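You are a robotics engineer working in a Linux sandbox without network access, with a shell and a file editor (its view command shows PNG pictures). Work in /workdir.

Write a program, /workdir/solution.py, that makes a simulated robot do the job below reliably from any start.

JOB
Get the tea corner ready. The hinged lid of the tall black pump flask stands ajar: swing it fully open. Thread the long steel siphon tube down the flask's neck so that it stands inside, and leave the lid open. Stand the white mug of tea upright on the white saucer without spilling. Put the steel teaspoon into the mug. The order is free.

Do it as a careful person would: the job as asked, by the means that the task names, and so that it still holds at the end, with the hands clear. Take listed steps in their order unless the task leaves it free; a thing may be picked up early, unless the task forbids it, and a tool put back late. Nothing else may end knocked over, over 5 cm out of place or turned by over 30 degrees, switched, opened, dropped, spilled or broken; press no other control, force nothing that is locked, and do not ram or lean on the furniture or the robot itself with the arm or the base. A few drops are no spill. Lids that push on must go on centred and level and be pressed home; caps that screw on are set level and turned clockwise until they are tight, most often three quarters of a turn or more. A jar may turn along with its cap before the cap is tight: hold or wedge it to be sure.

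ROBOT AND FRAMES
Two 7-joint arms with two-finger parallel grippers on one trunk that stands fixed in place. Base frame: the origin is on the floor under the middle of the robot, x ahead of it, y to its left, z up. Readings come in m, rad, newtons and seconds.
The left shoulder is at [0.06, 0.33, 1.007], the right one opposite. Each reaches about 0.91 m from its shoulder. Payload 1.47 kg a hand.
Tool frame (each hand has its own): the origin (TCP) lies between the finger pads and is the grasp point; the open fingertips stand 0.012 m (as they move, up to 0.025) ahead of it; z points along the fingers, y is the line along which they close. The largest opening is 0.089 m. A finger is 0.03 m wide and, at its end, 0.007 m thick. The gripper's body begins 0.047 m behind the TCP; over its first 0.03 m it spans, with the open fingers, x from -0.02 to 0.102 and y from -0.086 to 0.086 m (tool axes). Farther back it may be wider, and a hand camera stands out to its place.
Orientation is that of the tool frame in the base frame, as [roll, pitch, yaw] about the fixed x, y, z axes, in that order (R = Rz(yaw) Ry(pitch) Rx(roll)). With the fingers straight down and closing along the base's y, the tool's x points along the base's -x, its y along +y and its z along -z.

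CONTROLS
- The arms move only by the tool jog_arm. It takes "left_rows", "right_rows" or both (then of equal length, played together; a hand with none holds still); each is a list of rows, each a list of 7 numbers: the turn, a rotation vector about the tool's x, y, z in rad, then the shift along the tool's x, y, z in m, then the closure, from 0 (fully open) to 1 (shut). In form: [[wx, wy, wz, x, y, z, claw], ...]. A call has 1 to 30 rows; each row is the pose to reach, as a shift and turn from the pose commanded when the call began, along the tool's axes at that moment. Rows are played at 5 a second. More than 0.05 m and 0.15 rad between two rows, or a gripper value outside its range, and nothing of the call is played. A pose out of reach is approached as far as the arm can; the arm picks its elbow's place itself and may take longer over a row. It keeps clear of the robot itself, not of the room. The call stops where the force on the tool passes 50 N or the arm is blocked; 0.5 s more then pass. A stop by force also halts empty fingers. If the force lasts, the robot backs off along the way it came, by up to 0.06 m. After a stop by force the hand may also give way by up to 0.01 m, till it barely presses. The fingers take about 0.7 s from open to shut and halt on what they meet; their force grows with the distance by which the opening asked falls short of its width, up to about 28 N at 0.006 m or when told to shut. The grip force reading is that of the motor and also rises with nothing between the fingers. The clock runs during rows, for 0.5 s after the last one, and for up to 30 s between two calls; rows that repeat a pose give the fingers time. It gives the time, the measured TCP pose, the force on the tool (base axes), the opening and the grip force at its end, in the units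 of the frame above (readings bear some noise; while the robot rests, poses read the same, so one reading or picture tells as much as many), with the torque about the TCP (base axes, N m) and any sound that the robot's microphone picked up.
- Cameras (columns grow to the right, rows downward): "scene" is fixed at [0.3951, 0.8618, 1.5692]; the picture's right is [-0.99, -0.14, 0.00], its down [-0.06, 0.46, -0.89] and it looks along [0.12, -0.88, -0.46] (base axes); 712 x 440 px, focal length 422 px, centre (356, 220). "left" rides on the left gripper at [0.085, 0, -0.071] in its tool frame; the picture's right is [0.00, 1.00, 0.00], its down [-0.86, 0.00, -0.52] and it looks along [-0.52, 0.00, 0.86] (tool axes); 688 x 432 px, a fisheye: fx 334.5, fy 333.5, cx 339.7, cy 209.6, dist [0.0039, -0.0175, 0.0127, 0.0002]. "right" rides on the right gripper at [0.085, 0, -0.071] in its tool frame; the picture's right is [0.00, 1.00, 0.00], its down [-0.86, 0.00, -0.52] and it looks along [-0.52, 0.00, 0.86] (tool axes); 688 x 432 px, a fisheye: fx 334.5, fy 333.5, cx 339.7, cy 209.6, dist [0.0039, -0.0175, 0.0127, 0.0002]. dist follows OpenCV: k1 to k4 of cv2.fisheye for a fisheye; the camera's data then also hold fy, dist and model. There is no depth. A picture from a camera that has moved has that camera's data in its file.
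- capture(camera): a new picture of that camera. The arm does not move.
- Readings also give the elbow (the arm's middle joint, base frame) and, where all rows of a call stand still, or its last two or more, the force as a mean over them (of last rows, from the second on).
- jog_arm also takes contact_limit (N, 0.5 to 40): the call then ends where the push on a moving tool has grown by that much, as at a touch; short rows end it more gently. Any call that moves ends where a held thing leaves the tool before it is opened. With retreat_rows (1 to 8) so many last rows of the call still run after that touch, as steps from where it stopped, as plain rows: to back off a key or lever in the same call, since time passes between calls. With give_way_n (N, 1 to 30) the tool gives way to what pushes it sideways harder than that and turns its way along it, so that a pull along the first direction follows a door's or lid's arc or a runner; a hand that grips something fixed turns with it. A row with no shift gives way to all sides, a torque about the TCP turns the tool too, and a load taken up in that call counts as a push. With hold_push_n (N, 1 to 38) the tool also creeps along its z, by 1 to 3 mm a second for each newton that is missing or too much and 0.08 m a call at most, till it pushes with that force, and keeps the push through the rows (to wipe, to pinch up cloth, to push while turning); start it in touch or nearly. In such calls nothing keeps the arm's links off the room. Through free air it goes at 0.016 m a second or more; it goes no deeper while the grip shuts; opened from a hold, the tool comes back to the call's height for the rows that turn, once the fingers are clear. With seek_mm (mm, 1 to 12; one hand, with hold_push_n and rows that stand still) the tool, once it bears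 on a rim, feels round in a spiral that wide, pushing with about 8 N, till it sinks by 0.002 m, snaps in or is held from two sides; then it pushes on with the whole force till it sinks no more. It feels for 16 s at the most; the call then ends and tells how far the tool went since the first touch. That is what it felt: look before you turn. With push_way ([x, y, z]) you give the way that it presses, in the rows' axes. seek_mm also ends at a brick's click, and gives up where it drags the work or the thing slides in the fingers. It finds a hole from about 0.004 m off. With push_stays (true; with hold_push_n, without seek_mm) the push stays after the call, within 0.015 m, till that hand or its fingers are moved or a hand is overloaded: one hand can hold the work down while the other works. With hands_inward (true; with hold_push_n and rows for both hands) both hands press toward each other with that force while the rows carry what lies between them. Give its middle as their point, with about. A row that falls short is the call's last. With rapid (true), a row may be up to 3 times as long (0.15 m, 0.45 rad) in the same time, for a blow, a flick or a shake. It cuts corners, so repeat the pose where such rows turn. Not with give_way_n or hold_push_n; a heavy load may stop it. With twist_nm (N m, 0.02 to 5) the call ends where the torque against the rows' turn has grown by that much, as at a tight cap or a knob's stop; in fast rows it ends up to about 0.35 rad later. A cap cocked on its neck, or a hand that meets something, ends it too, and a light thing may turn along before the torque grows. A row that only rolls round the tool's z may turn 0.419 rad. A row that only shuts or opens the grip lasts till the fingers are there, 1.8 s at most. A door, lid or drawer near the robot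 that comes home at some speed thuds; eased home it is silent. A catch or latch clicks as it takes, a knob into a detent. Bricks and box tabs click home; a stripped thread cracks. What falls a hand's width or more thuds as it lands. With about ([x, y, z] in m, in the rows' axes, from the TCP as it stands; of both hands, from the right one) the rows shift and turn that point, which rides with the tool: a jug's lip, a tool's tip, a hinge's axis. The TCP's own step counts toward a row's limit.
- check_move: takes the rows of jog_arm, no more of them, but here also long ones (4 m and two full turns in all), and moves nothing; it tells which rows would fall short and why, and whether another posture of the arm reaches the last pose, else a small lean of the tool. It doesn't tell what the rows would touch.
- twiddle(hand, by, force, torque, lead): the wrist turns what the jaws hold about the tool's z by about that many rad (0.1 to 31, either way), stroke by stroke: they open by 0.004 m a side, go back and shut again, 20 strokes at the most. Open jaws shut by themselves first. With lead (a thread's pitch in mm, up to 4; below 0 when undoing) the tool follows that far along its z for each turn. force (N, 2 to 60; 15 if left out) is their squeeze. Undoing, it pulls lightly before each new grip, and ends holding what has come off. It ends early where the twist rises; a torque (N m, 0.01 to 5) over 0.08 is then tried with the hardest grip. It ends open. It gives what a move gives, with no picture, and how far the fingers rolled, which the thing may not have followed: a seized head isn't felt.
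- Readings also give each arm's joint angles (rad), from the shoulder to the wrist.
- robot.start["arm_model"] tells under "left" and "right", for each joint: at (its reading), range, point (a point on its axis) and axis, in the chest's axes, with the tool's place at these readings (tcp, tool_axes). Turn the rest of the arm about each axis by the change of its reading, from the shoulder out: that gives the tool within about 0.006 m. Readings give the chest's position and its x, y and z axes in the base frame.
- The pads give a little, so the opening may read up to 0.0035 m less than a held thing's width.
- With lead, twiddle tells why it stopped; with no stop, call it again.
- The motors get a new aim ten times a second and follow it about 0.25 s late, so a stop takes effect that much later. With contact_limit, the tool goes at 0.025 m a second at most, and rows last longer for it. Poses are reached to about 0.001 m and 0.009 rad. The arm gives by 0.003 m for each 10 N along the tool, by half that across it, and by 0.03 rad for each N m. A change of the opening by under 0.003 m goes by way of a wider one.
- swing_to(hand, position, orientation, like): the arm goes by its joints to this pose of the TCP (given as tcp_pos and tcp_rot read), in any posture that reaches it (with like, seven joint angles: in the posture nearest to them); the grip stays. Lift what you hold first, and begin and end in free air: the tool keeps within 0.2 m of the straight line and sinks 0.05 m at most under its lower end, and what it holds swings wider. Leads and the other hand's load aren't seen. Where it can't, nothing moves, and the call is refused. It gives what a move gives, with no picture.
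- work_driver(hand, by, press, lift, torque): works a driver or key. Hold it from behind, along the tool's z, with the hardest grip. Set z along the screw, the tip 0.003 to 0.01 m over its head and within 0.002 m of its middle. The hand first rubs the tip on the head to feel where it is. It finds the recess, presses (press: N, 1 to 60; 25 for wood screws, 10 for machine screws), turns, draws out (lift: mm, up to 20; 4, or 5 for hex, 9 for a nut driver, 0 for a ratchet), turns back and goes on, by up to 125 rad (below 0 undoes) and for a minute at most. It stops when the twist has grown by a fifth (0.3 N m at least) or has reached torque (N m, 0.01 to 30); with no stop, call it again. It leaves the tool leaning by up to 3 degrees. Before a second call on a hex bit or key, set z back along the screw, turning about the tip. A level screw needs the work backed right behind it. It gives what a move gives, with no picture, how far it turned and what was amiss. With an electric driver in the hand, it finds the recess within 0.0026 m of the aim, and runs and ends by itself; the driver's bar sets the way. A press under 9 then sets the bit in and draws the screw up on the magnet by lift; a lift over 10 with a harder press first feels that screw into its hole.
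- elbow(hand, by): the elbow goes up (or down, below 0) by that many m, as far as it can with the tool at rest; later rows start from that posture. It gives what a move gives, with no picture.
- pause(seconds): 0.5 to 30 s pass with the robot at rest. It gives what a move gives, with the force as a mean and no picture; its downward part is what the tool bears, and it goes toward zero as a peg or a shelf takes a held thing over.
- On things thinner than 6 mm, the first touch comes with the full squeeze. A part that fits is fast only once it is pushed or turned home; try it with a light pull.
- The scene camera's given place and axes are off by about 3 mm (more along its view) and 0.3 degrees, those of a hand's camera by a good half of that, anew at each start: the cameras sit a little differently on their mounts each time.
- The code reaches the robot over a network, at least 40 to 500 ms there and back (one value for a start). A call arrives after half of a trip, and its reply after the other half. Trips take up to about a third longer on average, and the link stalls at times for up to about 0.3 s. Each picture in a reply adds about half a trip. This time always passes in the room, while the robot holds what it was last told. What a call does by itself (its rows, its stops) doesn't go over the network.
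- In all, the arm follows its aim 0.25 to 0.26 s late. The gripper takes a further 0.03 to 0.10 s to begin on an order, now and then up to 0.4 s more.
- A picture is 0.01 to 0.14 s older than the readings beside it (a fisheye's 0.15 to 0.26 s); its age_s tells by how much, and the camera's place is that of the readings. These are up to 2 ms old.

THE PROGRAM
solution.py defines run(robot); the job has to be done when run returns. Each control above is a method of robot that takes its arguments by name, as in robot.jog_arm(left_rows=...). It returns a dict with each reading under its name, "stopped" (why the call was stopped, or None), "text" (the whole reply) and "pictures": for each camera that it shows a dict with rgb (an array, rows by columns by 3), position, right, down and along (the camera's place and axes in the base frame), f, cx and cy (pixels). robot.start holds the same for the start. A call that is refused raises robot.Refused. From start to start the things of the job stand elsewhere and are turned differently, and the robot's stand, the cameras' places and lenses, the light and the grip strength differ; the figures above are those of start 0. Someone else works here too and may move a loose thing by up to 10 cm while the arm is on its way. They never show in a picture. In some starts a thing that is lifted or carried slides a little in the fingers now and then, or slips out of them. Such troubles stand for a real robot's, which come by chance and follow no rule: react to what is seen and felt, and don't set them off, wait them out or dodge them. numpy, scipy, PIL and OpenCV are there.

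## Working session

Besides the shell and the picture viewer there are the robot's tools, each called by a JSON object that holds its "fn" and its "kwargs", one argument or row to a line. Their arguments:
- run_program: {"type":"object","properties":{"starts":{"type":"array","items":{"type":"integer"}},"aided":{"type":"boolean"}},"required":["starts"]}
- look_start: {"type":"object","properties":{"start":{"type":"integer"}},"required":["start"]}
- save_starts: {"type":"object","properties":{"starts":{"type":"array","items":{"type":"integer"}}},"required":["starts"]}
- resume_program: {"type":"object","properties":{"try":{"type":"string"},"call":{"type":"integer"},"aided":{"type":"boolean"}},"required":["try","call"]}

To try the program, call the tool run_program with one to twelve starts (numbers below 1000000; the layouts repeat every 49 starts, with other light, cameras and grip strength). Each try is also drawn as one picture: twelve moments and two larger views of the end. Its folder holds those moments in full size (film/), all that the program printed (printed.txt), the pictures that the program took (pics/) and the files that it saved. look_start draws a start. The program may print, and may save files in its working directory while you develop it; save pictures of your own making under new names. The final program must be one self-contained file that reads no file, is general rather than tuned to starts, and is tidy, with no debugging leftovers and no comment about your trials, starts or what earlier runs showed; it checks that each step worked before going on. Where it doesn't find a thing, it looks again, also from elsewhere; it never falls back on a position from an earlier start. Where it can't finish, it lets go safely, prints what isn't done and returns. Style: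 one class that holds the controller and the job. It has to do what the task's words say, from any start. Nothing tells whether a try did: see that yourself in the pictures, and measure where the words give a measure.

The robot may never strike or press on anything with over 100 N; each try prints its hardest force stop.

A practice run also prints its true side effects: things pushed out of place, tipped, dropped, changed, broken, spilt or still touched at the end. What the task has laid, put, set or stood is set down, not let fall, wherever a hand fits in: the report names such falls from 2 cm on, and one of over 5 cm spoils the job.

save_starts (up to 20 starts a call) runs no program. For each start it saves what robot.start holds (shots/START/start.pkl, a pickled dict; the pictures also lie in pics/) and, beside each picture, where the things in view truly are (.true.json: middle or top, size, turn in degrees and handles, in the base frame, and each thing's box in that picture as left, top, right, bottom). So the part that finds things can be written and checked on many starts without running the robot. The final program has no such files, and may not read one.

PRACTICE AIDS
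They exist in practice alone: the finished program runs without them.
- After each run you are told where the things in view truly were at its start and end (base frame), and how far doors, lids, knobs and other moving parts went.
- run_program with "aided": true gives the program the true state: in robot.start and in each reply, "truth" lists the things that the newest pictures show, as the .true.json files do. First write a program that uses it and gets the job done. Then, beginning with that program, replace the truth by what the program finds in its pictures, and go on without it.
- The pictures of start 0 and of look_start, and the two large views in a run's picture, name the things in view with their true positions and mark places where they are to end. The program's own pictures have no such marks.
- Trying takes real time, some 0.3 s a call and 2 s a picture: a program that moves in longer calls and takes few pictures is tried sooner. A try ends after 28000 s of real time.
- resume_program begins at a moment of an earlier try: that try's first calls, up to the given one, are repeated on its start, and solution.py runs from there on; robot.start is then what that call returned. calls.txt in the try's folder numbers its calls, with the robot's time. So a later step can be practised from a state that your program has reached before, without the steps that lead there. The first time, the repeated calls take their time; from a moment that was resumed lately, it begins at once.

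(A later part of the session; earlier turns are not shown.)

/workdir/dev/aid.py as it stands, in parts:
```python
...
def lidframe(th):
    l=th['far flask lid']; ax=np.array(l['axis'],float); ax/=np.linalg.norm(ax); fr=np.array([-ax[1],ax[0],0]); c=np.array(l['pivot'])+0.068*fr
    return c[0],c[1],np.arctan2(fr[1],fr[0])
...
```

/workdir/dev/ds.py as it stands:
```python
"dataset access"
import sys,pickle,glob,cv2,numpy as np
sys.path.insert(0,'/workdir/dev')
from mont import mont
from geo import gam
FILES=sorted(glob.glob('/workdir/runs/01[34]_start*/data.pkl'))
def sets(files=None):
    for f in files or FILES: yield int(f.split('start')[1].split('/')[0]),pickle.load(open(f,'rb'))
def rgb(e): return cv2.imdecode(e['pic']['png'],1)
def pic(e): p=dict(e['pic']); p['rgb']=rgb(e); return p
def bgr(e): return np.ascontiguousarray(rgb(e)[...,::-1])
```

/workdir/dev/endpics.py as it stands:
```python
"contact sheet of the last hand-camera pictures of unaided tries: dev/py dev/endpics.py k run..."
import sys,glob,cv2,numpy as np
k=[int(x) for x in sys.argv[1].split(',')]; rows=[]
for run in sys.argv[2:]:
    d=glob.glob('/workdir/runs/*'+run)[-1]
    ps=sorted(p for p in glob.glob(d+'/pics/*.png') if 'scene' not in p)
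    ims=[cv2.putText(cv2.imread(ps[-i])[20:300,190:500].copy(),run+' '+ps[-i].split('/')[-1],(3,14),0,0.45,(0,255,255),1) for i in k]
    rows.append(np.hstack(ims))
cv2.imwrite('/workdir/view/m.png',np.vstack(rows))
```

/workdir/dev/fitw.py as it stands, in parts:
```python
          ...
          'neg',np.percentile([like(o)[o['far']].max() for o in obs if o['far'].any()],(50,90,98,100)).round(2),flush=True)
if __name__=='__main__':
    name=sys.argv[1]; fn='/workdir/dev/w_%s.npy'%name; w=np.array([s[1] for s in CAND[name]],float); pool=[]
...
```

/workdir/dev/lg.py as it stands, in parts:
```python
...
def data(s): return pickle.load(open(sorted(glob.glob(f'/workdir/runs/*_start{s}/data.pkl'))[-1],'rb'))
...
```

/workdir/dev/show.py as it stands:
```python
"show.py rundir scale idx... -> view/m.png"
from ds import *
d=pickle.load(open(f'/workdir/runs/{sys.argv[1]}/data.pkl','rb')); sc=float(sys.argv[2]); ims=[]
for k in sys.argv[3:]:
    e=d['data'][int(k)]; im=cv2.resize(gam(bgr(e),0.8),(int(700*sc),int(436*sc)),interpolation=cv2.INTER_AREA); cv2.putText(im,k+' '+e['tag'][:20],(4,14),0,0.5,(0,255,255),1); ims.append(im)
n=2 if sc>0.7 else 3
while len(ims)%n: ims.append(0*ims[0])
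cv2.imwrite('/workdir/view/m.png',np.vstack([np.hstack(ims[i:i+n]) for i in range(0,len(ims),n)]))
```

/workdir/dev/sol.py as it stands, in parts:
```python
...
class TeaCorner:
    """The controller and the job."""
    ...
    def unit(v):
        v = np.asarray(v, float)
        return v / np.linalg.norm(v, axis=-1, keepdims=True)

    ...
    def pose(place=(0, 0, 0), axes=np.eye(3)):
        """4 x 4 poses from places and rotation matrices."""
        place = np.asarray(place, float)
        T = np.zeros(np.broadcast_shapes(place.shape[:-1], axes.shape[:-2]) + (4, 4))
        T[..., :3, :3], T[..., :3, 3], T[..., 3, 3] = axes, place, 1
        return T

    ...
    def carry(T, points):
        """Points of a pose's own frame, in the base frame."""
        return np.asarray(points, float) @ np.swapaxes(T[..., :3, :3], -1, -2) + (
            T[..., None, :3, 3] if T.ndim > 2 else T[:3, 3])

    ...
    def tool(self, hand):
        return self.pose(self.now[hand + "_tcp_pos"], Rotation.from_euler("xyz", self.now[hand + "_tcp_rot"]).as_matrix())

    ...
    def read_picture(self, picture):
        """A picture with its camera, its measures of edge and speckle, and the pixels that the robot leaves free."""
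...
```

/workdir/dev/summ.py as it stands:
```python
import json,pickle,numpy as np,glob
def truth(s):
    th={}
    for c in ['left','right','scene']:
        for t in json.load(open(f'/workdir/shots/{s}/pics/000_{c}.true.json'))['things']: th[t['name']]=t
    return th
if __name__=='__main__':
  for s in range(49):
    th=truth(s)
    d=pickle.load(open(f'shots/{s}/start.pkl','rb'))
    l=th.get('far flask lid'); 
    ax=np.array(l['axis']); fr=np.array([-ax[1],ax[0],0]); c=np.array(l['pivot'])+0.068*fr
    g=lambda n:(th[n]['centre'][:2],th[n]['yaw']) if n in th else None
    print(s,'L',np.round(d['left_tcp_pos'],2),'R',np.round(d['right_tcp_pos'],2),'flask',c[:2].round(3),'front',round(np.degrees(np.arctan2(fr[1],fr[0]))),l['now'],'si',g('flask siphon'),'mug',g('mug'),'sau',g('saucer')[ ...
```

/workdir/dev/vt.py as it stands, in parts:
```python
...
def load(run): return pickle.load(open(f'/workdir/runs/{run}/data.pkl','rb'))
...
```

{"fn": "run_program", "kwargs": {
  "starts": [1017,1018,1019,1020,1021,1022,1023,1024,1025,1013],
  "aided": true
}}

```text
start 1017: the program ran to its end; ended at 384 s after 148 calls; force stops 0; side effects: none; picture: runs/030_start1017/film.png
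truly, at the start (base frame, m): far flask lid middle [0.659, -0.182, 1.243], turned to 34.3 degrees (shut 0.0, open 95.0); flask siphon middle [0.368, -0.097, 0.915], turned 148.0 degrees; mug middle [0.55, 0.209, 0.945], turned 90.0 degrees; saucer middle [0.338, 0.202, 0.911], turned -28.0 degrees; teaspoon middle [0.263, 0.002, 0.907], turned 97.0 degrees; far flask pump middle [0.632, -0.185, 1.251], slid to -0.0 (shut 0.0, open 0.022); pump flask middle [0.68, -0.179, 1.046], turned 97.0 degrees; bottle cap middle [0.626, 0.064, 1.187], turned -140.0 degrees; soap bottle flip cap middle [0.705, 0.204, 1.106], turned to 152.0 degrees (shut 0.0, open 160.0); bottle cap middle [0.703, 0.138, 1.187], turned -132.0 degrees; tap spout middle [0.701, 0.546, 1.162], turned to 0.0 degrees (shut 0.0, open 115.0); water bottle middle [0.626, 0.064, 1.045], turned -140.0 degrees
truly, at the end (base frame, m): far flask lid middle [0.572, -0.193, 1.263], turned to 95.0 degrees (shut 0.0, open 95.0); flask siphon middle [0.664, -0.179, 1.074], turned -80.0 degrees; mug middle [0.338, 0.224, 0.952], turned 90.0 degrees; saucer middle [0.338, 0.202, 0.911], turned -28.0 degrees; teaspoon middle [0.341, 0.181, 0.977], turned 91.0 degrees
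truly, parts that move: far flask lid turns from 0 (shut) to 95 (open) degrees: 34.3 at the start, 34.2 to 95 on the way, 95 at the end; far flask pump slides from 0 (shut) to 22 (open) mm: -0 at the start, -0 to -0 on the way, -0 at the end; soap bottle flip cap turns from 0 (shut) to 160 (open) degrees: 152 at the start, 152 to 152 on the way, 152 at the end; tap spout turns from 0 (shut) to 115 (open) degrees: 0 at the start, 0 to 0 on the way, 0 at the end; tap lever turns from 0 (shut) to 45 (open) degrees: -0 at the start, -0 to -0 on the way, -0 at the end; far window handle turns from 0 (shut) to 90 (open) degrees: 0 at the start, 0 to 0 on the way, 0 at the end
The tea corner is ready.

start 1018: the program ran to its end; ended at 351 s after 133 calls; force stops 0; side effects: none; picture: runs/030_start1018/film.png
truly, at the start (base frame, m): far flask lid middle [0.675, -0.239, 1.243], turned to 34.3 degrees (shut 0.0, open 95.0); flask siphon middle [0.518, -0.147, 0.915], turned 148.0 degrees; mug middle [0.667, 0.172, 0.945], turned 69.0 degrees; saucer middle [0.466, 0.144, 0.911], turned -174.0 degrees; teaspoon middle [0.66, -0.002, 0.907], turned -104.0 degrees; pump flask middle [0.673, -0.218, 1.046], turned -174.0 degrees
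truly, at the end (base frame, m): far flask lid middle [0.684, -0.325, 1.263], turned to 95.0 degrees (shut 0.0, open 95.0); flask siphon middle [0.677, -0.236, 1.074], turned 137.0 degrees; flask top [0.674, -0.231, 0.949], turned -174.0 degrees; mug middle [0.474, 0.163, 0.952], turned 69.0 degrees; saucer middle [0.466, 0.144, 0.911], turned -174.0 degrees; teaspoon middle [0.481, 0.156, 0.974], turned -120.0 degrees; pump flask middle [0.673, -0.218, 1.046], turned -174.0 degrees
truly, parts that move: far flask lid turns from 0 (shut) to 95 (open) degrees: 34.3 at the start, 34.3 to 95 on the way, 95 at the end; soap bottle flip cap turns from 0 (shut) to 160 (open) degrees: 152 at the start, 152 to 152 on the way, 152 at the end; far flask pump slides from 0 (shut) to 22 (open) mm: -0 at the start, -0 to -0 on the way, -0 at the end; tap spout turns from 0 (shut) to 115 (open) degrees: 0 at the start, 0 to 0 on the way, 0 at the end; tap lever turns from 0 (shut) to 45 (open) degrees: -0 at the start, -0 to -0 on the way, -0 at the end; far window handle turns from 0 (shut) to 90 (open) degrees: 0 at the start, 0 to 0 on the way, 0 at the end
The tea corner is ready.

start 1019: the program ran to its end; ended at 318 s after 130 calls; force stops 0; side effects: none; picture: runs/030_start1019/film.png
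truly, at the start (base frame, m): far flask lid middle [0.689, -0.244, 1.243], turned to 34.3 degrees (shut 0.0, open 95.0); flask siphon middle [0.468, -0.097, 0.915], turned 148.0 degrees; mug middle [0.65, 0.209, 0.945], turned 90.0 degrees; saucer middle [0.5, 0.192, 0.911], turned -8.0 degrees; teaspoon middle [0.54, 0.07, 0.907], turned 0.0 degrees; pump flask middle [0.694, -0.223, 1.046], turned 166.0 degrees
truly, at the end (base frame, m): far flask lid middle [0.668, -0.328, 1.263], turned to 95.0 degrees (shut 0.0, open 95.0); flask siphon middle [0.696, -0.233, 1.074], turned 103.0 degrees; mug middle [0.499, 0.212, 0.952], turned 90.0 degrees; saucer middle [0.5, 0.192, 0.911], turned -8.0 degrees; teaspoon middle [0.518, 0.18, 0.977], turned 138.0 degrees
truly, parts that move: far flask lid turns from 0 (shut) to 95 (open) degrees: 34.3 at the start, 34.3 to 95 on the way, 95 at the end; soap bottle flip cap turns from 0 (shut) to 160 (open) degrees: 152 at the start, 152 to 152 on the way, 152 at the end; far flask pump slides from 0 (shut) to 22 (open) mm: -0 at the start, -0 to -0 on the way, -0 at the end; tap spout turns from 0 (shut) to 115 (open) degrees: 0 at the start, 0 to 0 on the way, 0 at the end; tap lever turns from 0 (shut) to 45 (open) degrees: -0 at the start, -0 to -0 on the way, -0 at the end; far window handle turns from 0 (shut) to 90 (open) degrees: 0 at the start, 0 to 0 on the way, 0 at the end
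The tea corner is ready.

start 1020: the program ran to its end; ended at 343 s after 141 calls; force stops 0; side effects: none; picture: runs/030_start1020/film.png
truly, at the start (base frame, m): far flask lid middle [0.565, -0.134, 1.243], turned to 34.3 degrees (shut 0.0, open 95.0); flask siphon middle [0.418, -0.097, 0.915], turned 148.0 degrees; mug middle [0.591, 0.244, 0.945], turned -89.0 degrees; saucer middle [0.408, 0.189, 0.911], turned 6.0 degrees; teaspoon middle [0.564, 0.103, 0.907], turned -86.0 degrees; pump flask middle [0.57, -0.155, 1.046], turned 11.0 degrees; far flask pump middle [0.56, -0.108, 1.251], slid to -0.0 (shut 0.0, open 0.022); bottle cap middle [0.676, 0.064, 1.187], turned -140.0 degrees
truly, at the end (base frame, m): far flask lid middle [0.549, -0.049, 1.263], turned to 95.0 degrees (shut 0.0, open 95.0); flask siphon middle [0.573, -0.138, 1.074], turned -109.0 degrees; flask top [0.567, -0.142, 0.949], turned 11.0 degrees; mug middle [0.41, 0.167, 0.952], turned -89.0 degrees; saucer middle [0.408, 0.189, 0.911], turned 6.0 degrees
truly, parts that move: far flask lid turns from 0 (shut) to 95 (open) degrees: 34.3 at the start, 34.3 to 95 on the way, 95 at the end; far flask pump slides from 0 (shut) to 22 (open) mm: -0 at the start, -0 to -0 on the way, -0 at the end; soap bottle flip cap turns from 0 (shut) to 160 (open) degrees: 152 at the start, 152 to 152 on the way, 152 at the end; tap spout turns from 0 (shut) to 115 (open) degrees: 0 at the start, 0 to 0 on the way, 0 at the end; tap lever turns from 0 (shut) to 45 (open) degrees: -0 at the start, -0 to -0 on the way, -0 at the end; far window handle turns from 0 (shut) to 90 (open) degrees: 0 at the start, 0 to 0 on the way, 0 at the end
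The tea corner is ready.

start 1021: the program ran to its end; ended at 366 s after 132 calls; force stops 0; side effects: none; picture: runs/030_start1021/film.png
truly, at the start (base frame, m): far flask lid middle [0.682, -0.183, 1.243], turned to 34.3 degrees (shut 0.0, open 95.0); flask siphon middle [0.468, -0.097, 0.915], turned 148.0 degrees; mug middle [0.664, 0.255, 0.945], turned -10.0 degrees; saucer middle [0.466, 0.234, 0.911], turned 82.0 degrees; teaspoon middle [0.567, 0.035, 0.907], turned 42.0 degrees; pump flask middle [0.672, -0.202, 1.046], turned -29.0 degrees; far flask pump middle [0.695, -0.159, 1.251], slid to -0.0 (shut 0.0, open 0.022)
truly, at the end (base frame, m): far flask lid middle [0.724, -0.108, 1.263], turned to 95.0 degrees (shut 0.0, open 95.0); flask siphon middle [0.683, -0.187, 1.074], turned -137.0 degrees; mug middle [0.483, 0.234, 0.952], turned -10.0 degrees; saucer middle [0.466, 0.234, 0.911], turned 82.0 degrees; teaspoon middle [0.47, 0.213, 0.977], turned 106.0 degrees
truly, parts that move: far flask lid turns from 0 (shut) to 95 (open) degrees: 34.3 at the start, 34.3 to 95 on the way, 95 at the end; far flask pump slides from 0 (shut) to 22 (open) mm: -0 at the start, -0 to -0 on the way, -0 at the end; soap bottle flip cap turns from 0 (shut) to 160 (open) degrees: 152 at the start, 152 to 152 on the way, 152 at the end; far window handle turns from 0 (shut) to 90 (open) degrees: 0 at the start, 0 to 0 on the way, 0 at the end; tap lever turns from 0 (shut) to 45 (open) degrees: -0 at the start, -0 to -0 on the way, -0 at the end; tap spout turns from 0 (shut) to 115 (open) degrees: 0 at the start, 0 to 0 on the way, 0 at the end
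The tea corner is ready.

start 1022: the program ran to its end; ended at 306 s after 128 calls; force stops 0; side effects: none; picture: runs/030_start1022/film.png
truly, at the start (base frame, m): far flask lid middle [0.615, -0.221, 1.243], turned to 34.3 degrees (shut 0.0, open 95.0); flask siphon middle [0.418, -0.147, 0.915], turned 148.0 degrees; mug middle [0.6, 0.159, 0.945], turned 90.0 degrees; saucer middle [0.445, 0.176, 0.911], turned 171.0 degrees; teaspoon middle [0.462, 0.022, 0.907], turned -179.0 degrees; pump flask middle [0.614, -0.2, 1.046], turned -177.0 degrees
truly, at the end (base frame, m): far flask lid middle [0.619, -0.308, 1.263], turned to 95.0 degrees (shut 0.0, open 95.0); flask siphon middle [0.614, -0.21, 1.074], turned 106.0 degrees; mug middle [0.445, 0.197, 0.952], turned 90.0 degrees; saucer middle [0.445, 0.176, 0.911], turned 171.0 degrees; teaspoon middle [0.455, 0.177, 0.97], turned -170.0 degrees
truly, parts that move: far flask lid turns from 0 (shut) to 95 (open) degrees: 34.3 at the start, 34.3 to 95 on the way, 95 at the end; soap bottle flip cap turns from 0 (shut) to 160 (open) degrees: 152 at the start, 152 to 152 on the way, 152 at the end; tap spout turns from 0 (shut) to 115 (open) degrees: 0 at the start, 0 to 0 on the way, 0 at the end; tap lever turns from 0 (shut) to 45 (open) degrees: -0 at the start, -0 to -0 on the way, -0 at the end; far flask pump slides from 0 (shut) to 22 (open) mm: -0 at the start, -0 to -0 on the way, -0 at the end; far window handle turns from 0 (shut) to 90 (open) degrees: 0 at the start, 0 to 0 on the way, 0 at the end
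Trouble: the spoon slipped out of the fingers.
The tea corner is ready.

start 1023: the program ran to its end; ended at 359 s after 143 calls; force stops 0; side effects: none; picture: runs/030_start1023/film.png
truly, at the start (base frame, m): far flask lid middle [0.65, -0.192, 1.243], turned to 34.3 degrees (shut 0.0, open 95.0); flask siphon middle [0.418, -0.097, 0.915], turned 148.0 degrees; mug middle [0.599, 0.204, 0.945], turned -93.0 degrees; saucer middle [0.382, 0.162, 0.911], turned 10.0 degrees; teaspoon middle [0.343, -0.064, 0.907], turned 66.0 degrees; pump flask middle [0.634, -0.178, 1.046], turned -133.0 degrees; bottle cap middle [0.676, 0.064, 1.187], turned -140.0 degrees
truly, at the end (base frame, m): far flask lid middle [0.714, -0.251, 1.263], turned to 95.0 degrees (shut 0.0, open 95.0); flask siphon middle [0.649, -0.191, 1.074], turned 130.0 degrees; mug middle [0.378, 0.144, 0.952], turned -93.0 degrees; saucer middle [0.382, 0.162, 0.911], turned 10.0 degrees; teaspoon middle [0.361, 0.148, 0.976], turned 30.0 degrees
truly, parts that move: far flask lid turns from 0 (shut) to 95 (open) degrees: 34.3 at the start, 34.3 to 95 on the way, 95 at the end; soap bottle flip cap turns from 0 (shut) to 160 (open) degrees: 152 at the start, 152 to 152 on the way, 152 at the end; tap spout turns from 0 (shut) to 115 (open) degrees: 0 at the start, 0 to 0 on the way, 0 at the end; far window handle turns from 0 (shut) to 90 (open) degrees: 0 at the start, 0 to 0 on the way, 0 at the end; tap lever turns from 0 (shut) to 45 (open) degrees: -0 at the start, -0 to -0 on the way, -0 at the end
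The tea corner is ready.

start 1024: the program ran to its end; ended at 409 s after 158 calls; force stops 0; side effects: none; picture: runs/030_start1024/film.png
truly, at the start (base frame, m): far flask lid middle [0.62, -0.253, 1.243], turned to 34.3 degrees (shut 0.0, open 95.0); flask siphon middle [0.468, -0.097, 0.915], turned 148.0 degrees; mug middle [0.646, 0.234, 0.945], turned -91.0 degrees; saucer middle [0.441, 0.206, 0.911], turned -124.0 degrees; teaspoon middle [0.375, 0.007, 0.907], turned 81.0 degrees; far flask pump middle [0.594, -0.248, 1.251], slid to -0.0 (shut 0.0, open 0.022); pump flask middle [0.641, -0.258, 1.046], turned 78.0 degrees
truly, at the end (base frame, m): far flask lid middle [0.535, -0.234, 1.263], turned to 95.0 degrees (shut 0.0, open 95.0); flask siphon middle [0.628, -0.261, 1.074], turned 46.0 degrees; mug middle [0.44, 0.19, 0.952], turned -91.0 degrees; saucer middle [0.441, 0.206, 0.911], turned -124.0 degrees; teaspoon middle [0.455, 0.189, 0.977], turned 133.0 degrees; far flask pump middle [0.515, -0.229, 1.243], slid to -0.0 (shut 0.0, open 0.022); pump flask middle [0.64, -0.257, 1.046], turned 77.0 degrees
truly, parts that move: far flask lid turns from 0 (shut) to 95 (open) degrees: 34.3 at the start, 33.4 to 95 on the way, 95 at the end; far flask pump slides from 0 (shut) to 22 (open) mm: -0 at the start, -0 to -0 on the way, -0 at the end; soap bottle flip cap turns from 0 (shut) to 160 (open) degrees: 152 at the start, 152 to 152 on the way, 152 at the end; tap spout turns from 0 (shut) to 115 (open) degrees: 0 at the start, 0 to 0 on the way, 0 at the end; tap lever turns from 0 (shut) to 45 (open) degrees: -0 at the start, -0 to -0 on the way, -0 at the end; far window handle turns from 0 (shut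) to 90 (open) degrees: 0 at the start, 0 to 0 on the way, 0 at the end
Trouble: the spoon has been moved.
The tea corner is ready.

start 1025: the program ran to its end; ended at 486 s after 179 calls; force stops 0; side effects: none; picture: runs/030_start1025/film.png
truly, at the start (base frame, m): far flask lid middle [0.665, -0.171, 1.243], turned to 34.3 degrees (shut 0.0, open 95.0); flask siphon middle [0.368, -0.097, 0.915], turned 148.0 degrees; mug middle [0.565, 0.218, 0.945], turned 87.0 degrees; saucer middle [0.373, 0.229, 0.911], turned 94.0 degrees; teaspoon middle [0.455, 0.058, 0.907], turned -4.0 degrees; pump flask middle [0.668, -0.192, 1.046], turned 9.0 degrees; bottle cap middle [0.626, 0.064, 1.187], turned -140.0 degrees; far flask pump middle [0.661, -0.144, 1.251], slid to -0.0 (shut 0.0, open 0.022); soap bottle flip cap middle [0.705, 0.204, 1.106], turned to 152.0 degrees (shut 0.0, open 160.0); bottle cap middle [0.703, 0.138, 1.187], turned -132.0 degrees; tap spout middle [0.701, 0.546, 1.162], turned to 0.0 degrees (shut 0.0, open 115.0); water bottle middle [0.626, 0.064, 1.045], turned -140.0 degrees
truly, at the end (base frame, m): far flask lid middle [0.651, -0.086, 1.263], turned to 95.0 degrees (shut 0.0, open 95.0); flask siphon middle [0.663, -0.181, 1.074], turned -111.0 degrees; mug middle [0.376, 0.249, 0.952], turned 88.0 degrees; saucer middle [0.373, 0.229, 0.911], turned 94.0 degrees
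truly, parts that move: far flask lid turns from 0 (shut) to 95 (open) degrees: 34.3 at the start, 34.3 to 95 on the way, 95 at the end; far flask pump slides from 0 (shut) to 22 (open) mm: -0 at the start, -0 to -0 on the way, -0 at the end; soap bottle flip cap turns from 0 (shut) to 160 (open) degrees: 152 at the start, 152 to 152 on the way, 152 at the end; tap spout turns from 0 (shut) to 115 (open) degrees: 0 at the start, 0 to 0 on the way, 0 at the end; tap lever turns from 0 (shut) to 45 (open) degrees: -0 at the start, -0 to -0 on the way, -0 at the end; far window handle turns from 0 (shut) to 90 (open) degrees: 0 at the start, 0 to 0 on the way, 0 at the end
Trouble: the tube did not go down the neck.
The tea corner is ready.

start 1013: the program ran to its end; ended at 371 s after 146 calls; force stops 0; side effects: none; picture: runs/030_start1013/film.png
truly, at the start (base frame, m): far flask lid middle [0.689, -0.099, 1.243], turned to 34.3 degrees (shut 0.0, open 95.0); flask siphon middle [0.468, -0.097, 0.915], turned 148.0 degrees; mug middle [0.65, 0.209, 0.945], turned 90.0 degrees; saucer middle [0.454, 0.2, 0.911], turned 170.0 degrees; teaspoon middle [0.416, -0.089, 0.907], turned 93.0 degrees; pump flask middle [0.668, -0.101, 1.046], turned -85.0 degrees
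truly, at the end (base frame, m): far flask lid middle [0.775, -0.092, 1.263], turned to 95.0 degrees (shut 0.0, open 95.0); flask siphon middle [0.68, -0.094, 1.074], turned -169.0 degrees; mug middle [0.452, 0.219, 0.952], turned 90.0 degrees; saucer middle [0.454, 0.2, 0.911], turned 170.0 degrees; teaspoon middle [0.45, 0.179, 0.976], turned 85.0 degrees
truly, parts that move: far flask lid turns from 0 (shut) to 95 (open) degrees: 34.3 at the start, 34.3 to 95 on the way, 95 at the end; soap bottle flip cap turns from 0 (shut) to 160 (open) degrees: 152 at the start, 152 to 152 on the way, 152 at the end; far flask pump slides from 0 (shut) to 22 (open) mm: -0 at the start, -0 to -0 on the way, -0 at the end; far window handle turns from 0 (shut) to 90 (open) degrees: 0 at the start, 0 to 0 on the way, 0 at the end; tap spout turns from 0 (shut) to 115 (open) degrees: 0 at the start, 0 to 0 on the way, 0 at the end; tap lever turns from 0 (shut) to 45 (open) degrees: -0 at the start, -0 to -0 on the way, -0 at the end
Trouble: the spoon has been moved.
The tea corner is ready.
```

```bash
cd /workdir; cat dev/lg; grep -v "like 0\.[6-9]\|like 1\.\|score" runs/030_start1025/log.txt | cut -c1-170; echo; grep -h "rise\|ease" runs/030_start10{13,17,18,19,20,21,22,23,24}/log.txt | cut -c1-150; dev/py dev/endpics.py 5,4,3,2 start1020 start1025
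```

```text
#!/bin/bash
# lg run [grep-v pattern]
sed -e 's/<attempt<work//; s/<attempt//; s/<thread_siphon//; s/_is_open//; s/_is_placed//; s/  */ /g; s/gap 9\.[0-9]*//' /workdir/runs/$1/log.txt | cut -c1-${W:-105}
   15 5 == survey True
   48 12   lid right 0.0 96
   69 21 == swing_lid True
  113 37  #14 check<take<pick_siphon siphon 1 [1.5 2.6 1] like 0.48 gap 0.15 vis 0.52
  119 39   hold pick_siphon<thread_siphon<attempt right siphon 0.0461 [0.12 0.28 0.93]
  142 43   rise 0.045 grip [-0.588 -0.003]
  147 45   ease thread_siphon<attempt<work right short 0.129 [-0.1, -0.9, 0.6]
  162 50  #17 slid False
  162 50 !! Trouble: the tube did not go down the neck.
  183 54   ease put_back<attempt<work right short 0.008 [-0.6, 0.0, 1.2]
  236 75   hold pick_siphon<thread_siphon<attempt right siphon 0.0462 [0.11 0.28 0.93]
  255 79   rise 0.03 grip [-0.469 -0.004]
  291 94  #32 covered True
  291 94 == thread_siphon True
  330 109   hold pick_mug<place_mug<attempt left mug 0.0768 [0.32 0.67 0.95]
  346 119   ease place_mug<attempt<work left short 0.016 [0.3, 0.3, -3.0]
  360 129 == place_mug True
  387 141   ease take<pick_spoon<place_spoon left short 0.003 [-0.1, 0.3, 1.2]
  389 142   hold pick_spoon<place_spoon<attempt left spoon 0.0078 [0.18 0.53 0.92]
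  425 157  #56 tea 0.071
  425 157 == place_spoon True
  446 166 == place_mug True
  474 177 == swing_lid True
  486 179 == <lambda> True
  486 179 == <lambda> True
  486 179 !! The tea corner is ready.
  486 179 real 1012s cpu 112s

  130 41   rise 0.016 grip [-0.588 -0.003]
  228 82   ease place_mug<attempt<work left short 0.015 [0.1, -0.4, -3.6]
  156 49   rise 0.045 grip [-0.342 -0.01 ]
  168 52   ease thread_siphon<attempt<work left short 0.009 [-0.5, 1.1, -0.2]
  241 87   ease place_mug<attempt<work left short 0.016 [-0.4, 0.3, -2.5]
  318 119   ease take<pick_spoon<place_spoon left short 0.003 [0.5, 0.3, -0.5]
  135 42   rise 0.016 grip [-0.695 -0.003]
  238 83   ease place_mug<attempt<work left short 0.016 [0.7, -0.4, -3.4]
  130 41   rise 0.03 grip [-0.695 -0.003]
  213 79   ease place_mug<attempt<work left short 0.022 [0.0, 0.0, -5.0]
  142 48   rise 0.016 grip [-0.588 -0.003]
  250 91   ease place_mug<attempt<work left short 0.016 [0.7, 0.5, -1.3]
  137 41   rise 0.016 grip [-0.588 -0.003]
  239 81   ease place_mug<attempt<work left short 0.015 [0.2, 1.3, -3.0]
  294 104   ease take<pick_spoon<place_spoon left short 0.002 [0.0, 0.3, 0.9]
  122 41   rise 0.016 grip [-0.588 -0.003]
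  209 79   ease place_mug<attempt<work left short 0.015 [-0.2, 0.1, -2.8]
  249 101   ease take<pick_spoon<place_spoon left short 0.002 [0.2, 0.5, 1.3]
  138 45   rise 0.016 grip [-0.695 -0.003]
  255 92   ease place_mug<attempt<work left short 0.016 [-0.4, 0.5, -3.2]
  295 114   ease take<pick_spoon<place_spoon left short 0.002 [0.1, -0.1, 0.6]
  156 48   rise 0.06 grip [-0.208 -0.004]
  160 50   ease thread_siphon<attempt<work right short 0.135 [-0.8, 0.4, 0.1]
  177 55   rise 0.06 grip [-0.242 -0.004]
  268 94   ease place_mug<attempt<work left short 0.022 [-0.3, 0.0, -3.2]
  345 130   ease take<pick_spoon<place_spoon left short 0.002 [-0.5, 0.8, 1.5]
```

View /workdir/view/m.png

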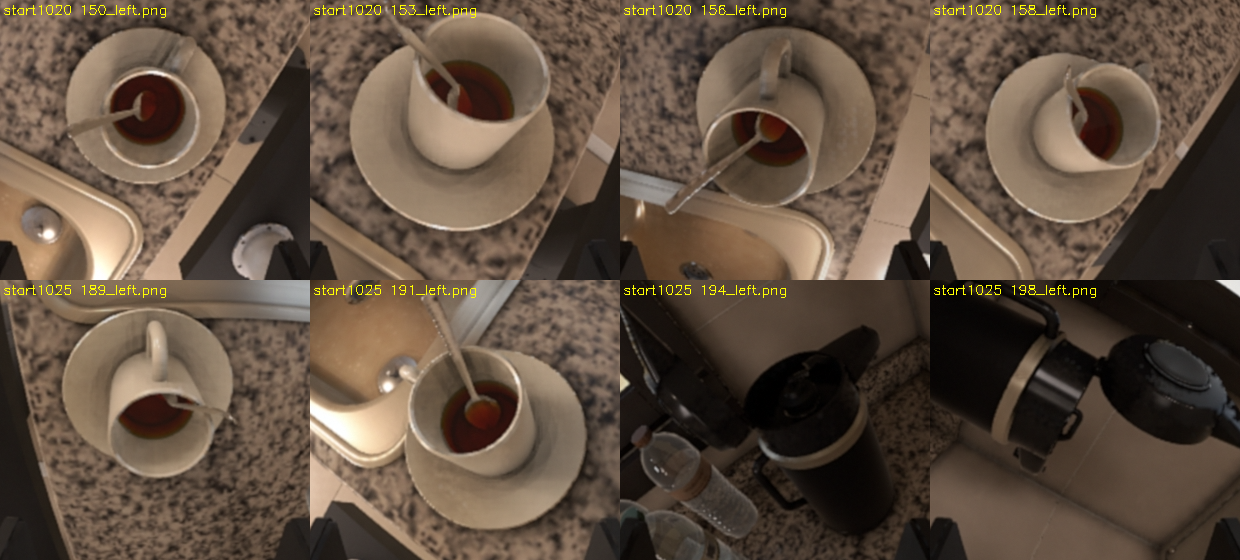

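```bash
cd /workdir && dev/lg 030_start1025 | sed -n 7,34p; cat dev/calls.py | head -30; dev/py dev/calls.py 030_start1025 138 165 | cut -c1-200; dev/py dev/show.py 030_start1025 0.9 16 17
```

```text
 31 8 #3 find_flask<lid flask 1 [4.0 -3.5 0 -0] lid 34 score 1.64
 48 12 lid right 0.0 96
 69 21 #6 find_flask<lid flask 1 [-0.9 -0.8 0 -1] lid 94 score 1.61
 69 21 == swing_lid True
 75 24 #8 find_flask<siphon_is_in flask 1 [1.6 1.3 0 -0] lid 95 score 2.20
 85 28 #10 find_flask<siphon_is_in flask 2 [-0.2 1.4 1 -1] lid 94 score 1.92
 92 31 #12 find<pick_siphon siphon 1 [-1.6 -1.8 0] like 0.88 gap 0.30 
 108 35 #13 check<take<pick_siphon siphon 1 [1.2 1.3 0] like 0.75  vis 0.67
 113 37 #14 check<take<pick_siphon siphon 1 [1.5 2.6 1] like 0.48 gap 0.15 vis 0.52
 119 39 hold pick_siphon right siphon 0.0461 [0.12 0.28 0.93]
 142 43 rise 0.045 grip [-0.588 -0.003]
 147 45 ease thread_siphon right short 0.129 [-0.1, -0.9, 0.6]
 162 50 #17 slid False
 162 50 !! Trouble: the tube did not go down the neck.
 183 54 ease put_back right short 0.008 [-0.6, 0.0, 1.2]
 193 60 #19 find_flask<siphon_is_in flask 1 [1.3 0.8 1 -1] lid 94 score 1.63
 203 64 #21 find_flask<siphon_is_in flask 2 [-0.7 0.9 0 -1] lid 94 score 1.72
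 210 67 #23 find<pick_siphon siphon 1 [-1.3 -0.6 0] like 0.92 gap 0.40 
 225 71 #24 check<take<pick_siphon siphon 1 [2.4 1.6 1] like 0.88  vis 0.77
 230 73 #25 check<take<pick_siphon siphon 1 [2.3 3.2 -1] like 0.64  vis 0.67
 236 75 hold pick_siphon right siphon 0.0462 [0.11 0.28 0.93]
 255 79 rise 0.03 grip [-0.469 -0.004]
 278 88 #29 find_flask<siphon_is_in flask 1 [-2.1 -0.3 -2 -1] lid 94 score 1.92
 288 92 #31 find_flask<siphon_is_in flask 2 [-1.2 0.4 -0 -1] lid 94 score 1.93
 291 94 #32 covered True
 291 94 == thread_siphon True
 296 97 #34 find<mug saucer 1 [-2.0 0.1 0] like 1.46 gap 1.09 
 300 100 #36 find<mug mug 1 [0.4 1.4 1] like 0.93  
"calls.py rundir t0 t1"
import pickle,sys,numpy as np
d=pickle.load(open(f'/workdir/runs/{sys.argv[1]}/data.pkl','rb')); t0,t1=map(float,sys.argv[2:4])
for n,kw,r in d['log']:
    if t0<=r['time_s']<=t1:
        h='left' if 'left_rows' in kw else 'right'
        print('%.1f'%r['time_s'],h[0],len(kw[h+'_rows']),kw.get('contact_limit',''),r[h+'_tcp_pos'],r[h+'_ft_force'],r[h+'_opening'],(r['stopped'] or '')[11:60],[l for l in r['text'].split('\n') if 'sound' in l or 'hear' in l] or '')
141.6 r 24  [0.5289, -0.2651, 1.3408] [0.2, -0.1, 0.0] 0.047  
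146.6 r 24 3 [0.584, -0.2282, 1.3039] [-0.1, -0.9, 0.6] 0.047 row 19 (right hand): the force on the tool change 
148.7 r 7  [0.53, -0.2643, 1.3401] [0.0, -0.5, -1.2] 0.0464  
153.5 l 16  [0.3045, 0.4092, 1.3103] [-0.5, -0.3, -0.2] 0.0889  
157.5 l 16  [0.2473, 0.0726, 1.4078] [0.2, 0.2, -0.2] 0.0889  
162.3 l 17  [0.1179, 0.4364, 1.1533] [-0.2, 0.2, 0.5] 0.0889  
```

View /workdir/view/m.png

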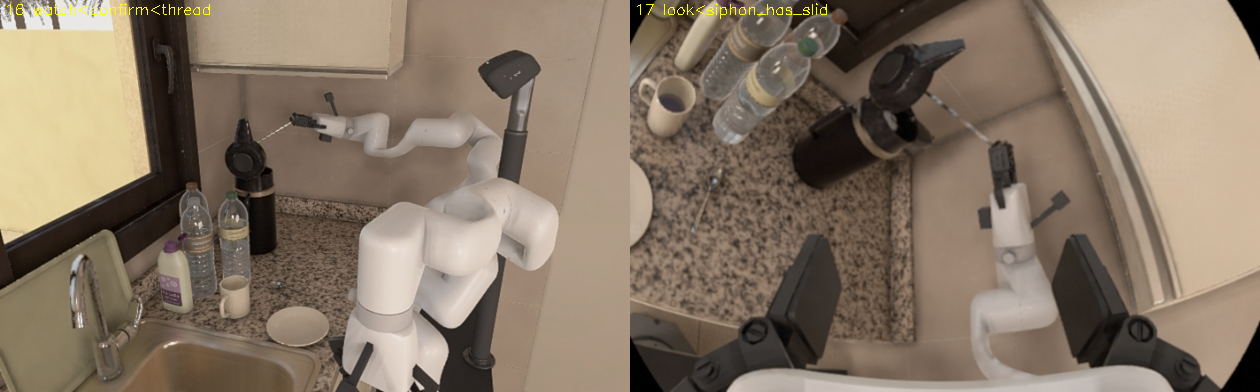

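```bash
cd /workdir && cat > /tmp/q.py <<'E'
from aid import *
import pickle
for run in ('030_start1025','030_start1024'):
  d=pickle.load(open(f'/workdir/runs/{run}/data.pkl','rb'))
  for i,e in enumerate(d['data']):
    if len(e['load']['right']) and 'flask siphon' in e['seen']:
        n=e['now']; T=TeaCorner.pose(n['right_tcp_pos'],Rotation.from_euler('xyz',n['right_tcp_rot']).as_matrix())
        L=e['load']['right']; p=TeaCorner.carry(T,L[:,:3]); ax=(p[3]-p[-1]); ax/=np.linalg.norm(ax)
        c=p[3]+ax*(0.04-0.092)
        t=e['th']['flask siphon']; err=np.array(t['centre'])-c
        print(run,i,e['tag'],'axis',ax.round(2),'lean %.0f'%np.degrees(np.arccos(ax[2])),'err mm',(1000*err).round(1),'tool axes',(1000*err@T[:3,:3]).round(1),'tip',p[-1].round(3),'flask',e['frames']['flask'][:2,3].round(3),'true',lidframe(e['th']).round(3))
E
dev/py /tmp/q.py;  dev/lg 030_start1024 | sed -n 12,26p
```

```text
Traceback (most recent call last):
  File "/tmp/q.py", line 11, in <module>
    print(run,i,e['tag'],'axis',ax.round(2),'lean %.0f'%np.degrees(np.arccos(ax[2])),'err mm',(1000*err).round(1),'tool axes',(1000*err@T[:3,:3]).round(1),'tip',p[-1].round(3),'flask',e['frames']['flask'][:2,3].round(3),'true',lidframe(e['th']).round(3))
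                                                                                                                                                                                                                                   ^^^^^^^^^^^^^^^^^^^^^^^
AttributeError: 'tuple' object has no attribute 'round'. Did you mean: 'count'?
 100 33 #11 find_flask<siphon_is_in flask 2 [2.8 -2.4 -0 -0] lid 95 score 2.10
 106 36 #13 find<pick_siphon siphon 1 [2.6 1.3 -0] like 0.96 gap 0.38 
 125 40 #14 check<take<pick_siphon siphon 1 [-0.8 2.8 -2] like 0.78 gap 0.38 vis 0.66
 130 42 #15 check<take<pick_siphon siphon 1 [-0.9 0.7 -3] like 0.65 gap 0.25 vis 0.66
 136 44 hold pick_siphon right siphon 0.0464 [0.12 0.28 0.93]
 156 48 rise 0.06 grip [-0.208 -0.004]
 160 50 ease thread_siphon right short 0.135 [-0.8, 0.4, 0.1]
 174 54 hold siphon_has_slid right siphon 0.0458 [0.29 0.34 1.37]
 174 54 #18 slid True
 177 55 rise 0.06 grip [-0.242 -0.004]
 199 64 #21 find_flask<siphon_is_in flask 1 [2.6 3.3 1 -0] lid 95 score 2.24
 204 67 #23 find_flask<siphon_is_in flask 2 [2.8 0.6 0 -0] lid 95 score 2.07
 218 70 #24 covered True
 218 70 == thread_siphon True
 224 73 #26 find<mug saucer 1 [-0.2 2.2 0] like 1.42 gap 1.01 
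```

```bash
cd /workdir && sed -i "s/lidframe(e\['th'\]).round(3)/np.round(np.r_[lidframe(e['th'])],3)/" /tmp/q.py && dev/py /tmp/q.py
```

```text
030_start1025 15 watch<thread_siphon<attempt axis [-0.02 -0.99  0.1 ] lean 84 err mm [-1.4 -1.2 -0.6] tool axes [ 1.4  1.4 -0.1] tip [ 0.368 -0.026  0.983] flask [ 0.666 -0.178] true [ 0.666 -0.179 -1.411]
030_start1025 16 watch<confirm<thread_siphon axis [-0.63 -0.4   0.66] lean 48 err mm [15.1  5.6 24. ] tool axes [20.1  3.  20.6] tip [ 0.662 -0.18   1.205] flask [ 0.666 -0.178] true [ 0.666 -0.179 -1.411]
030_start1025 17 look<siphon_has_slid<thread_siphon axis [-0.62 -0.4   0.68] lean 47 err mm [13.1  6.2 21.8] tool axes [18.5  1.5 18.5] tip [ 0.661 -0.18   1.202] flask [ 0.666 -0.178] true [ 0.666 -0.179 -1.411]
030_start1025 26 watch<thread_siphon<attempt axis [-0.01 -0.99  0.1 ] lean 84 err mm [-1.1 -3.4  0.3] tool axes [ 3.   1.1 -1.6] tip [ 0.363 -0.017  0.987] flask [ 0.665 -0.178] true [ 0.666 -0.179 -1.411]
030_start1025 27 watch<confirm<thread_siphon axis [-0.41 -0.46  0.79] lean 38 err mm [-0.9 -2.9  2.1] tool axes [ 2.8  1.4 -1.9] tip [ 0.663 -0.18   1.205] flask [ 0.665 -0.178] true [ 0.666 -0.179 -1.411]
030_start1024 16 watch<thread_siphon<attempt axis [-0.02 -0.99  0.1 ] lean 84 err mm [ 0.2 -1.6 -0.3] tool axes [-1.7  0.2  0.1] tip [0.46  0.009 0.992] flask [ 0.63  -0.257] true [ 0.627 -0.255 -0.221]
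030_start1024 17 watch<confirm<thread_siphon axis [0.03 0.62 0.79] lean 38 err mm [ 4.6 -1.6  3.2] tool axes [-2.7  0.5  5.1] tip [ 0.629 -0.255  1.204] flask [ 0.63  -0.257] true [ 0.627 -0.255 -0.221]
030_start1024 18 look<siphon_has_slid<thread_siphon axis [0.04 0.61 0.79] lean 38 err mm [ 4.  -2.   2.9] tool axes [-2.3  0.1  4.8] tip [ 0.629 -0.253  1.204] flask [ 0.63  -0.257] true [ 0.627 -0.255 -0.221]
030_start1024 19 watch<confirm<thread_siphon axis [0.01 0.6  0.8 ] lean 37 err mm [ 1.8 -0.5  0.8] tool axes [-0.8  0.5  1.8] tip [ 0.63  -0.254  1.204] flask [ 0.63  -0.257] true [ 0.627 -0.255 -0.221]
```

```bash
cd /workdir && cat dev/aid.py | head -60; ls dev dev/tests; grep -l "slid " runs/*/log.txt | head -40; grep -h "slid " runs/0{2,3}*/log.txt | cut -c1-100
```

```text
import sys,pickle,time,numpy as np
sys.path.insert(0,'/workdir/dev')
from sol import *
np.set_printoptions(precision=3,suppress=True,linewidth=170)
from summ import truth
class Spy:
    def __init__(s,r,verbose=True): s._r=r; s.start=r.start; s.Refused=r.Refused; s.log=[]; s.pics=[]; s.verbose=verbose; s.last=r.start; s.n=0
    def __getattr__(s,name):
        f=getattr(s._r,name)
        def g(**kw):
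            t=time.time(); r=f(**kw); s.n+=1
            if name=='capture':
                p=r['pictures'][kw['camera']]; p=dict(p); p['truth']=r.get('truth'); p['name']=kw['camera']; p['read']={k:v for k,v in s.last.items() if k not in('pictures','text')}; s.pics.append(p)
            elif name!='check_move':
                s.last=r; s.log.append((name,kw,{k:v for k,v in r.items() if k!='pictures'}))
                h=kw.get('hand') or ('left' if 'left_rows' in kw else 'right')
                extra=[l for l in r['text'].split('\n') if not l.startswith(('left_','right_','time_s','chest')) and 'joints allow' not in l]
                if s.verbose: print(s.n,name,h,'t',r['time_s'],r[h+'_tcp_pos'],'F',r[h+'_ft_force'],'w',r[h+'_opening'],r[h+'_grip_force'],('dq',(np.array(r[h+'_joint angles'])-kw['like']).round(2).tolist()) if 'like' in kw else '',r['stopped'] or '',extra or '','%.1fs'%(time.time()-t))
            return r
        return g
    def save(s,name='exp.pkl'): pickle.dump({'log':s.log,'pics':s.pics,'start':s.start},open(name,'wb'))
def which(robot):
    import json
    p=robot.start['pictures']['scene']['position']; best=None
    import os
    return int(os.getcwd().split('start')[-1].split('_')[0])%49
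def lidframe(th):
    l=th['far flask lid']; ax=np.array(l['axis'],float); ax/=np.linalg.norm(ax); fr=np.array([-ax[1],ax[0],0]); c=np.array(l['pivot'])+0.068*fr
    return c[0],c[1],np.arctan2(fr[1],fr[0])
def corner_of(s):
    c=truth(s)['flask siphon']['centre']; return np.array([0.40+c[0]-0.518,-0.47+c[1]+0.097])
def furnish(c,n):
    c.corner=np.r_[corner_of(n),0]; c.solids={k:c.build(v,c.pose(c.corner)) for k,v in ROOM.items() if k!='unseen'}
NAME={'mug':'mug','saucer':'saucer','spoon':'teaspoon','siphon':'flask siphon'}
def wrap(a): return (a+np.pi)%(2*np.pi)-np.pi
def true_row(name,th):
    t=th[NAME[name]]; a=np.radians(t['yaw']); x,y=t['centre'][:2]
    if name=='mug': return np.array([x-0.0195*np.cos(a),y-0.0195*np.sin(a),a])
    if name=='siphon': return np.array([x-0.002,y-0.0905,-np.pi/2-0.018])
    return np.array([x,y,a if name=='spoon' else 0])
def know(c,th,lid=None):
    c.note_flask(np.r_[lidframe(th),np.radians(th['far flask lid']['now']) if lid is None else lid])
    for k in ('saucer','mug','siphon','spoon'):
        if NAME[k] in th: c.note(k,true_row(k,th))
dev:
__pycache__
aid.py
build.py
calls.py
collect.py
ctl.py
div.py
ds.py
ed.py
endpics.py
evalv.py
exp_mug.py
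exp_seat.py
fake.py
fitf.py
fitw.py
geo.py
grips.py
kin.py
lg
lg.py
logged.py
mont.py
old
oracle.py
ov.py
parts
py
show.py
slips.py
sol.py
sparse.py
stub.py
summ.py
tests
vt.py
w_mug.npy
w_siphon.npy
w_spoon.npy

dev/tests:
par.sh
t2.py
t3.py
t4.py
t5.py
t6.py
t7.py
runs/016_start146/log.txt
runs/016_start2/log.txt
runs/016_start205/log.txt
runs/016_start44/log.txt
runs/016_start67/log.txt
runs/018_start343/log.txt
runs/018_start344/log.txt
runs/018_start346/log.txt
runs/018_start347/log.txt
runs/018_start348/log.txt
runs/018_start349/log.txt
runs/018_start351/log.txt
runs/018_start352/log.txt
runs/021_start359/log.txt
runs/022_start365/log.txt
runs/022_start367/log.txt
runs/023_start373/log.txt
runs/024_start365/log.txt
runs/028_start389/log.txt
runs/030_start1024/log.txt
runs/030_start1025/log.txt
  164 51  #17 slid True 10.0mm 9.2deg like 0.43 [-17.  -5.  17.]
  147 50  #17 slid True -2.0mm 5.2deg like 0.53 [-1. -1.  3.]
  239 84 !! Trouble: the mug slid down onto the counter.
  148 51  #19 slid True -11.0mm -0.3deg like 0.62 [-4.  3.  4.]
  172 51  #17 slid True 14.0mm -14.0deg like 0.52 [-6. -6.  6.]
  142 49  #17 slid False -14.0mm 6.6deg like 0.25 [-8.  2.  2.]
  301 112 !! Trouble: the mug slid down onto the counter.
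  147 50  #17 slid True 4.0mm 4.6deg like 0.76 [-6.  1.  3.]
  174 54  #18 slid True
  162 50  #17 slid False
```

```bash
cd /workdir && cat dev/show.py | head -20; cat > dev/tests/t8.py <<'E'
"replays the side look at the held siphon"
from aid import *
import glob,pickle,cv2
def cases():
    for f in sorted(glob.glob('/workdir/runs/0[1-9]*/log.txt')):
        if ' slid True' not in open(f).read() and ' slid False' not in open(f).read(): continue
        try: d=pickle.load(open(f.replace('log.txt','data.pkl'),'rb'))
        except Exception: continue
        for i,e in enumerate(d['data']):
            if 'siphon_has_slid' in e['tag']: yield f.split('/')[-2],i,d,e
def restore(d,e):
    r=type('R',(),{'start':d['start']})(); c=TeaCorner(r); c.now=e['now']
    c.load,c.solids,c.frames,c.places,c.corner,c.lid=e['load'],e['solids'],e['frames'],e['places'],e['corner'],e['lid']
    p=dict(e['pic']); p['rgb']=cv2.imdecode(p['png'],1); return c,c.read_picture(p)
if __name__=='__main__':
  out=[]
  for run,i,d,e in cases():
    c,view=restore(d,e); hand='left' if len(c.load['left']) else 'right'; L=c.load[hand]; tool=c.tool(hand)
    ax=c.unit(L[3,:3]-L[-1,:3]); o=L[3,:3]+0.04*ax
    inside=c.pose(o,np.c_[c.unit(np.cross(Y,ax)),np.cross(ax,c.unit(np.cross(Y,ax))),ax])
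    out.append((run,i,tool,inside,np.array(e['th']['flask siphon']['centre']),'flask siphon' in e['seen'],e,dict(start=d['start'])))
    print(run,i,hand,'true-believed',(1000*(np.array(e['th']['flask siphon']['centre'])-c.carry(tool@inside,-0.092*Z))@tool[:3,:3]).round(0))
  pickle.dump(out,open('/tmp/gauge.pkl','wb'))
E
dev/py dev/tests/t8.py
```

```text
"show.py rundir scale idx... -> view/m.png"
from ds import *
d=pickle.load(open(f'/workdir/runs/{sys.argv[1]}/data.pkl','rb')); sc=float(sys.argv[2]); ims=[]
for k in sys.argv[3:]:
    e=d['data'][int(k)]; im=cv2.resize(gam(bgr(e),0.8),(int(700*sc),int(436*sc)),interpolation=cv2.INTER_AREA); cv2.putText(im,k+' '+e['tag'][:20],(4,14),0,0.5,(0,255,255),1); ims.append(im)
n=2 if sc>0.7 else 3
while len(ims)%n: ims.append(0*ims[0])
cv2.imwrite('/workdir/view/m.png',np.vstack([np.hstack(ims[i:i+n]) for i in range(0,len(ims),n)]))
016_start146 18 right true-believed [ 2. -0.  1.]
016_start2 18 right true-believed [ 3. -1.  0.]
016_start205 15 right true-believed [-3. -0.  1.]
016_start205 16 right true-believed [-26.   0.  -5.]
016_start205 17 right true-believed [ 2. -0.  6.]
016_start44 15 right true-believed [ 2. -2.  1.]
016_start67 21 left true-believed [ 7. -1.  1.]
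016_start67 22 left true-believed [ 4. -0. -6.]
018_start343 20 right true-believed [-0. -1.  2.]
018_start344 33 right true-believed [3. 1. 0.]
018_start346 16 right true-believed [ 2.  2. -1.]
018_start347 26 left true-believed [-1.  0.  5.]
018_start348 16 left true-believed [ 5. -1.  5.]
018_start349 18 left true-believed [-7.  0.  4.]
018_start349 19 left true-believed [-8.  1. -1.]
018_start351 18 right true-believed [-1.  1. -1.]
018_start352 22 right true-believed [-0.  4.  0.]
018_start352 23 right true-believed [7. 4. 8.]
018_start352 24 right true-believed [5. 4. 6.]
018_start352 37 right true-believed [-0. -1.  1.]
021_start359 17 right true-believed [-14.  -1.  21.]
022_start365 17 right true-believed [ 5. -0.  9.]
022_start367 19 right true-believed [ 4.  1. 12.]
023_start373 17 right true-believed [-3.  1. 40.]
024_start365 17 right true-believed [21.  1. 25.]
028_start389 17 right true-believed [ 2. -0.  9.]
030_start1024 18 right true-believed [-2.  0.  5.]
030_start1025 17 right true-believed [19.  2. 18.]
```

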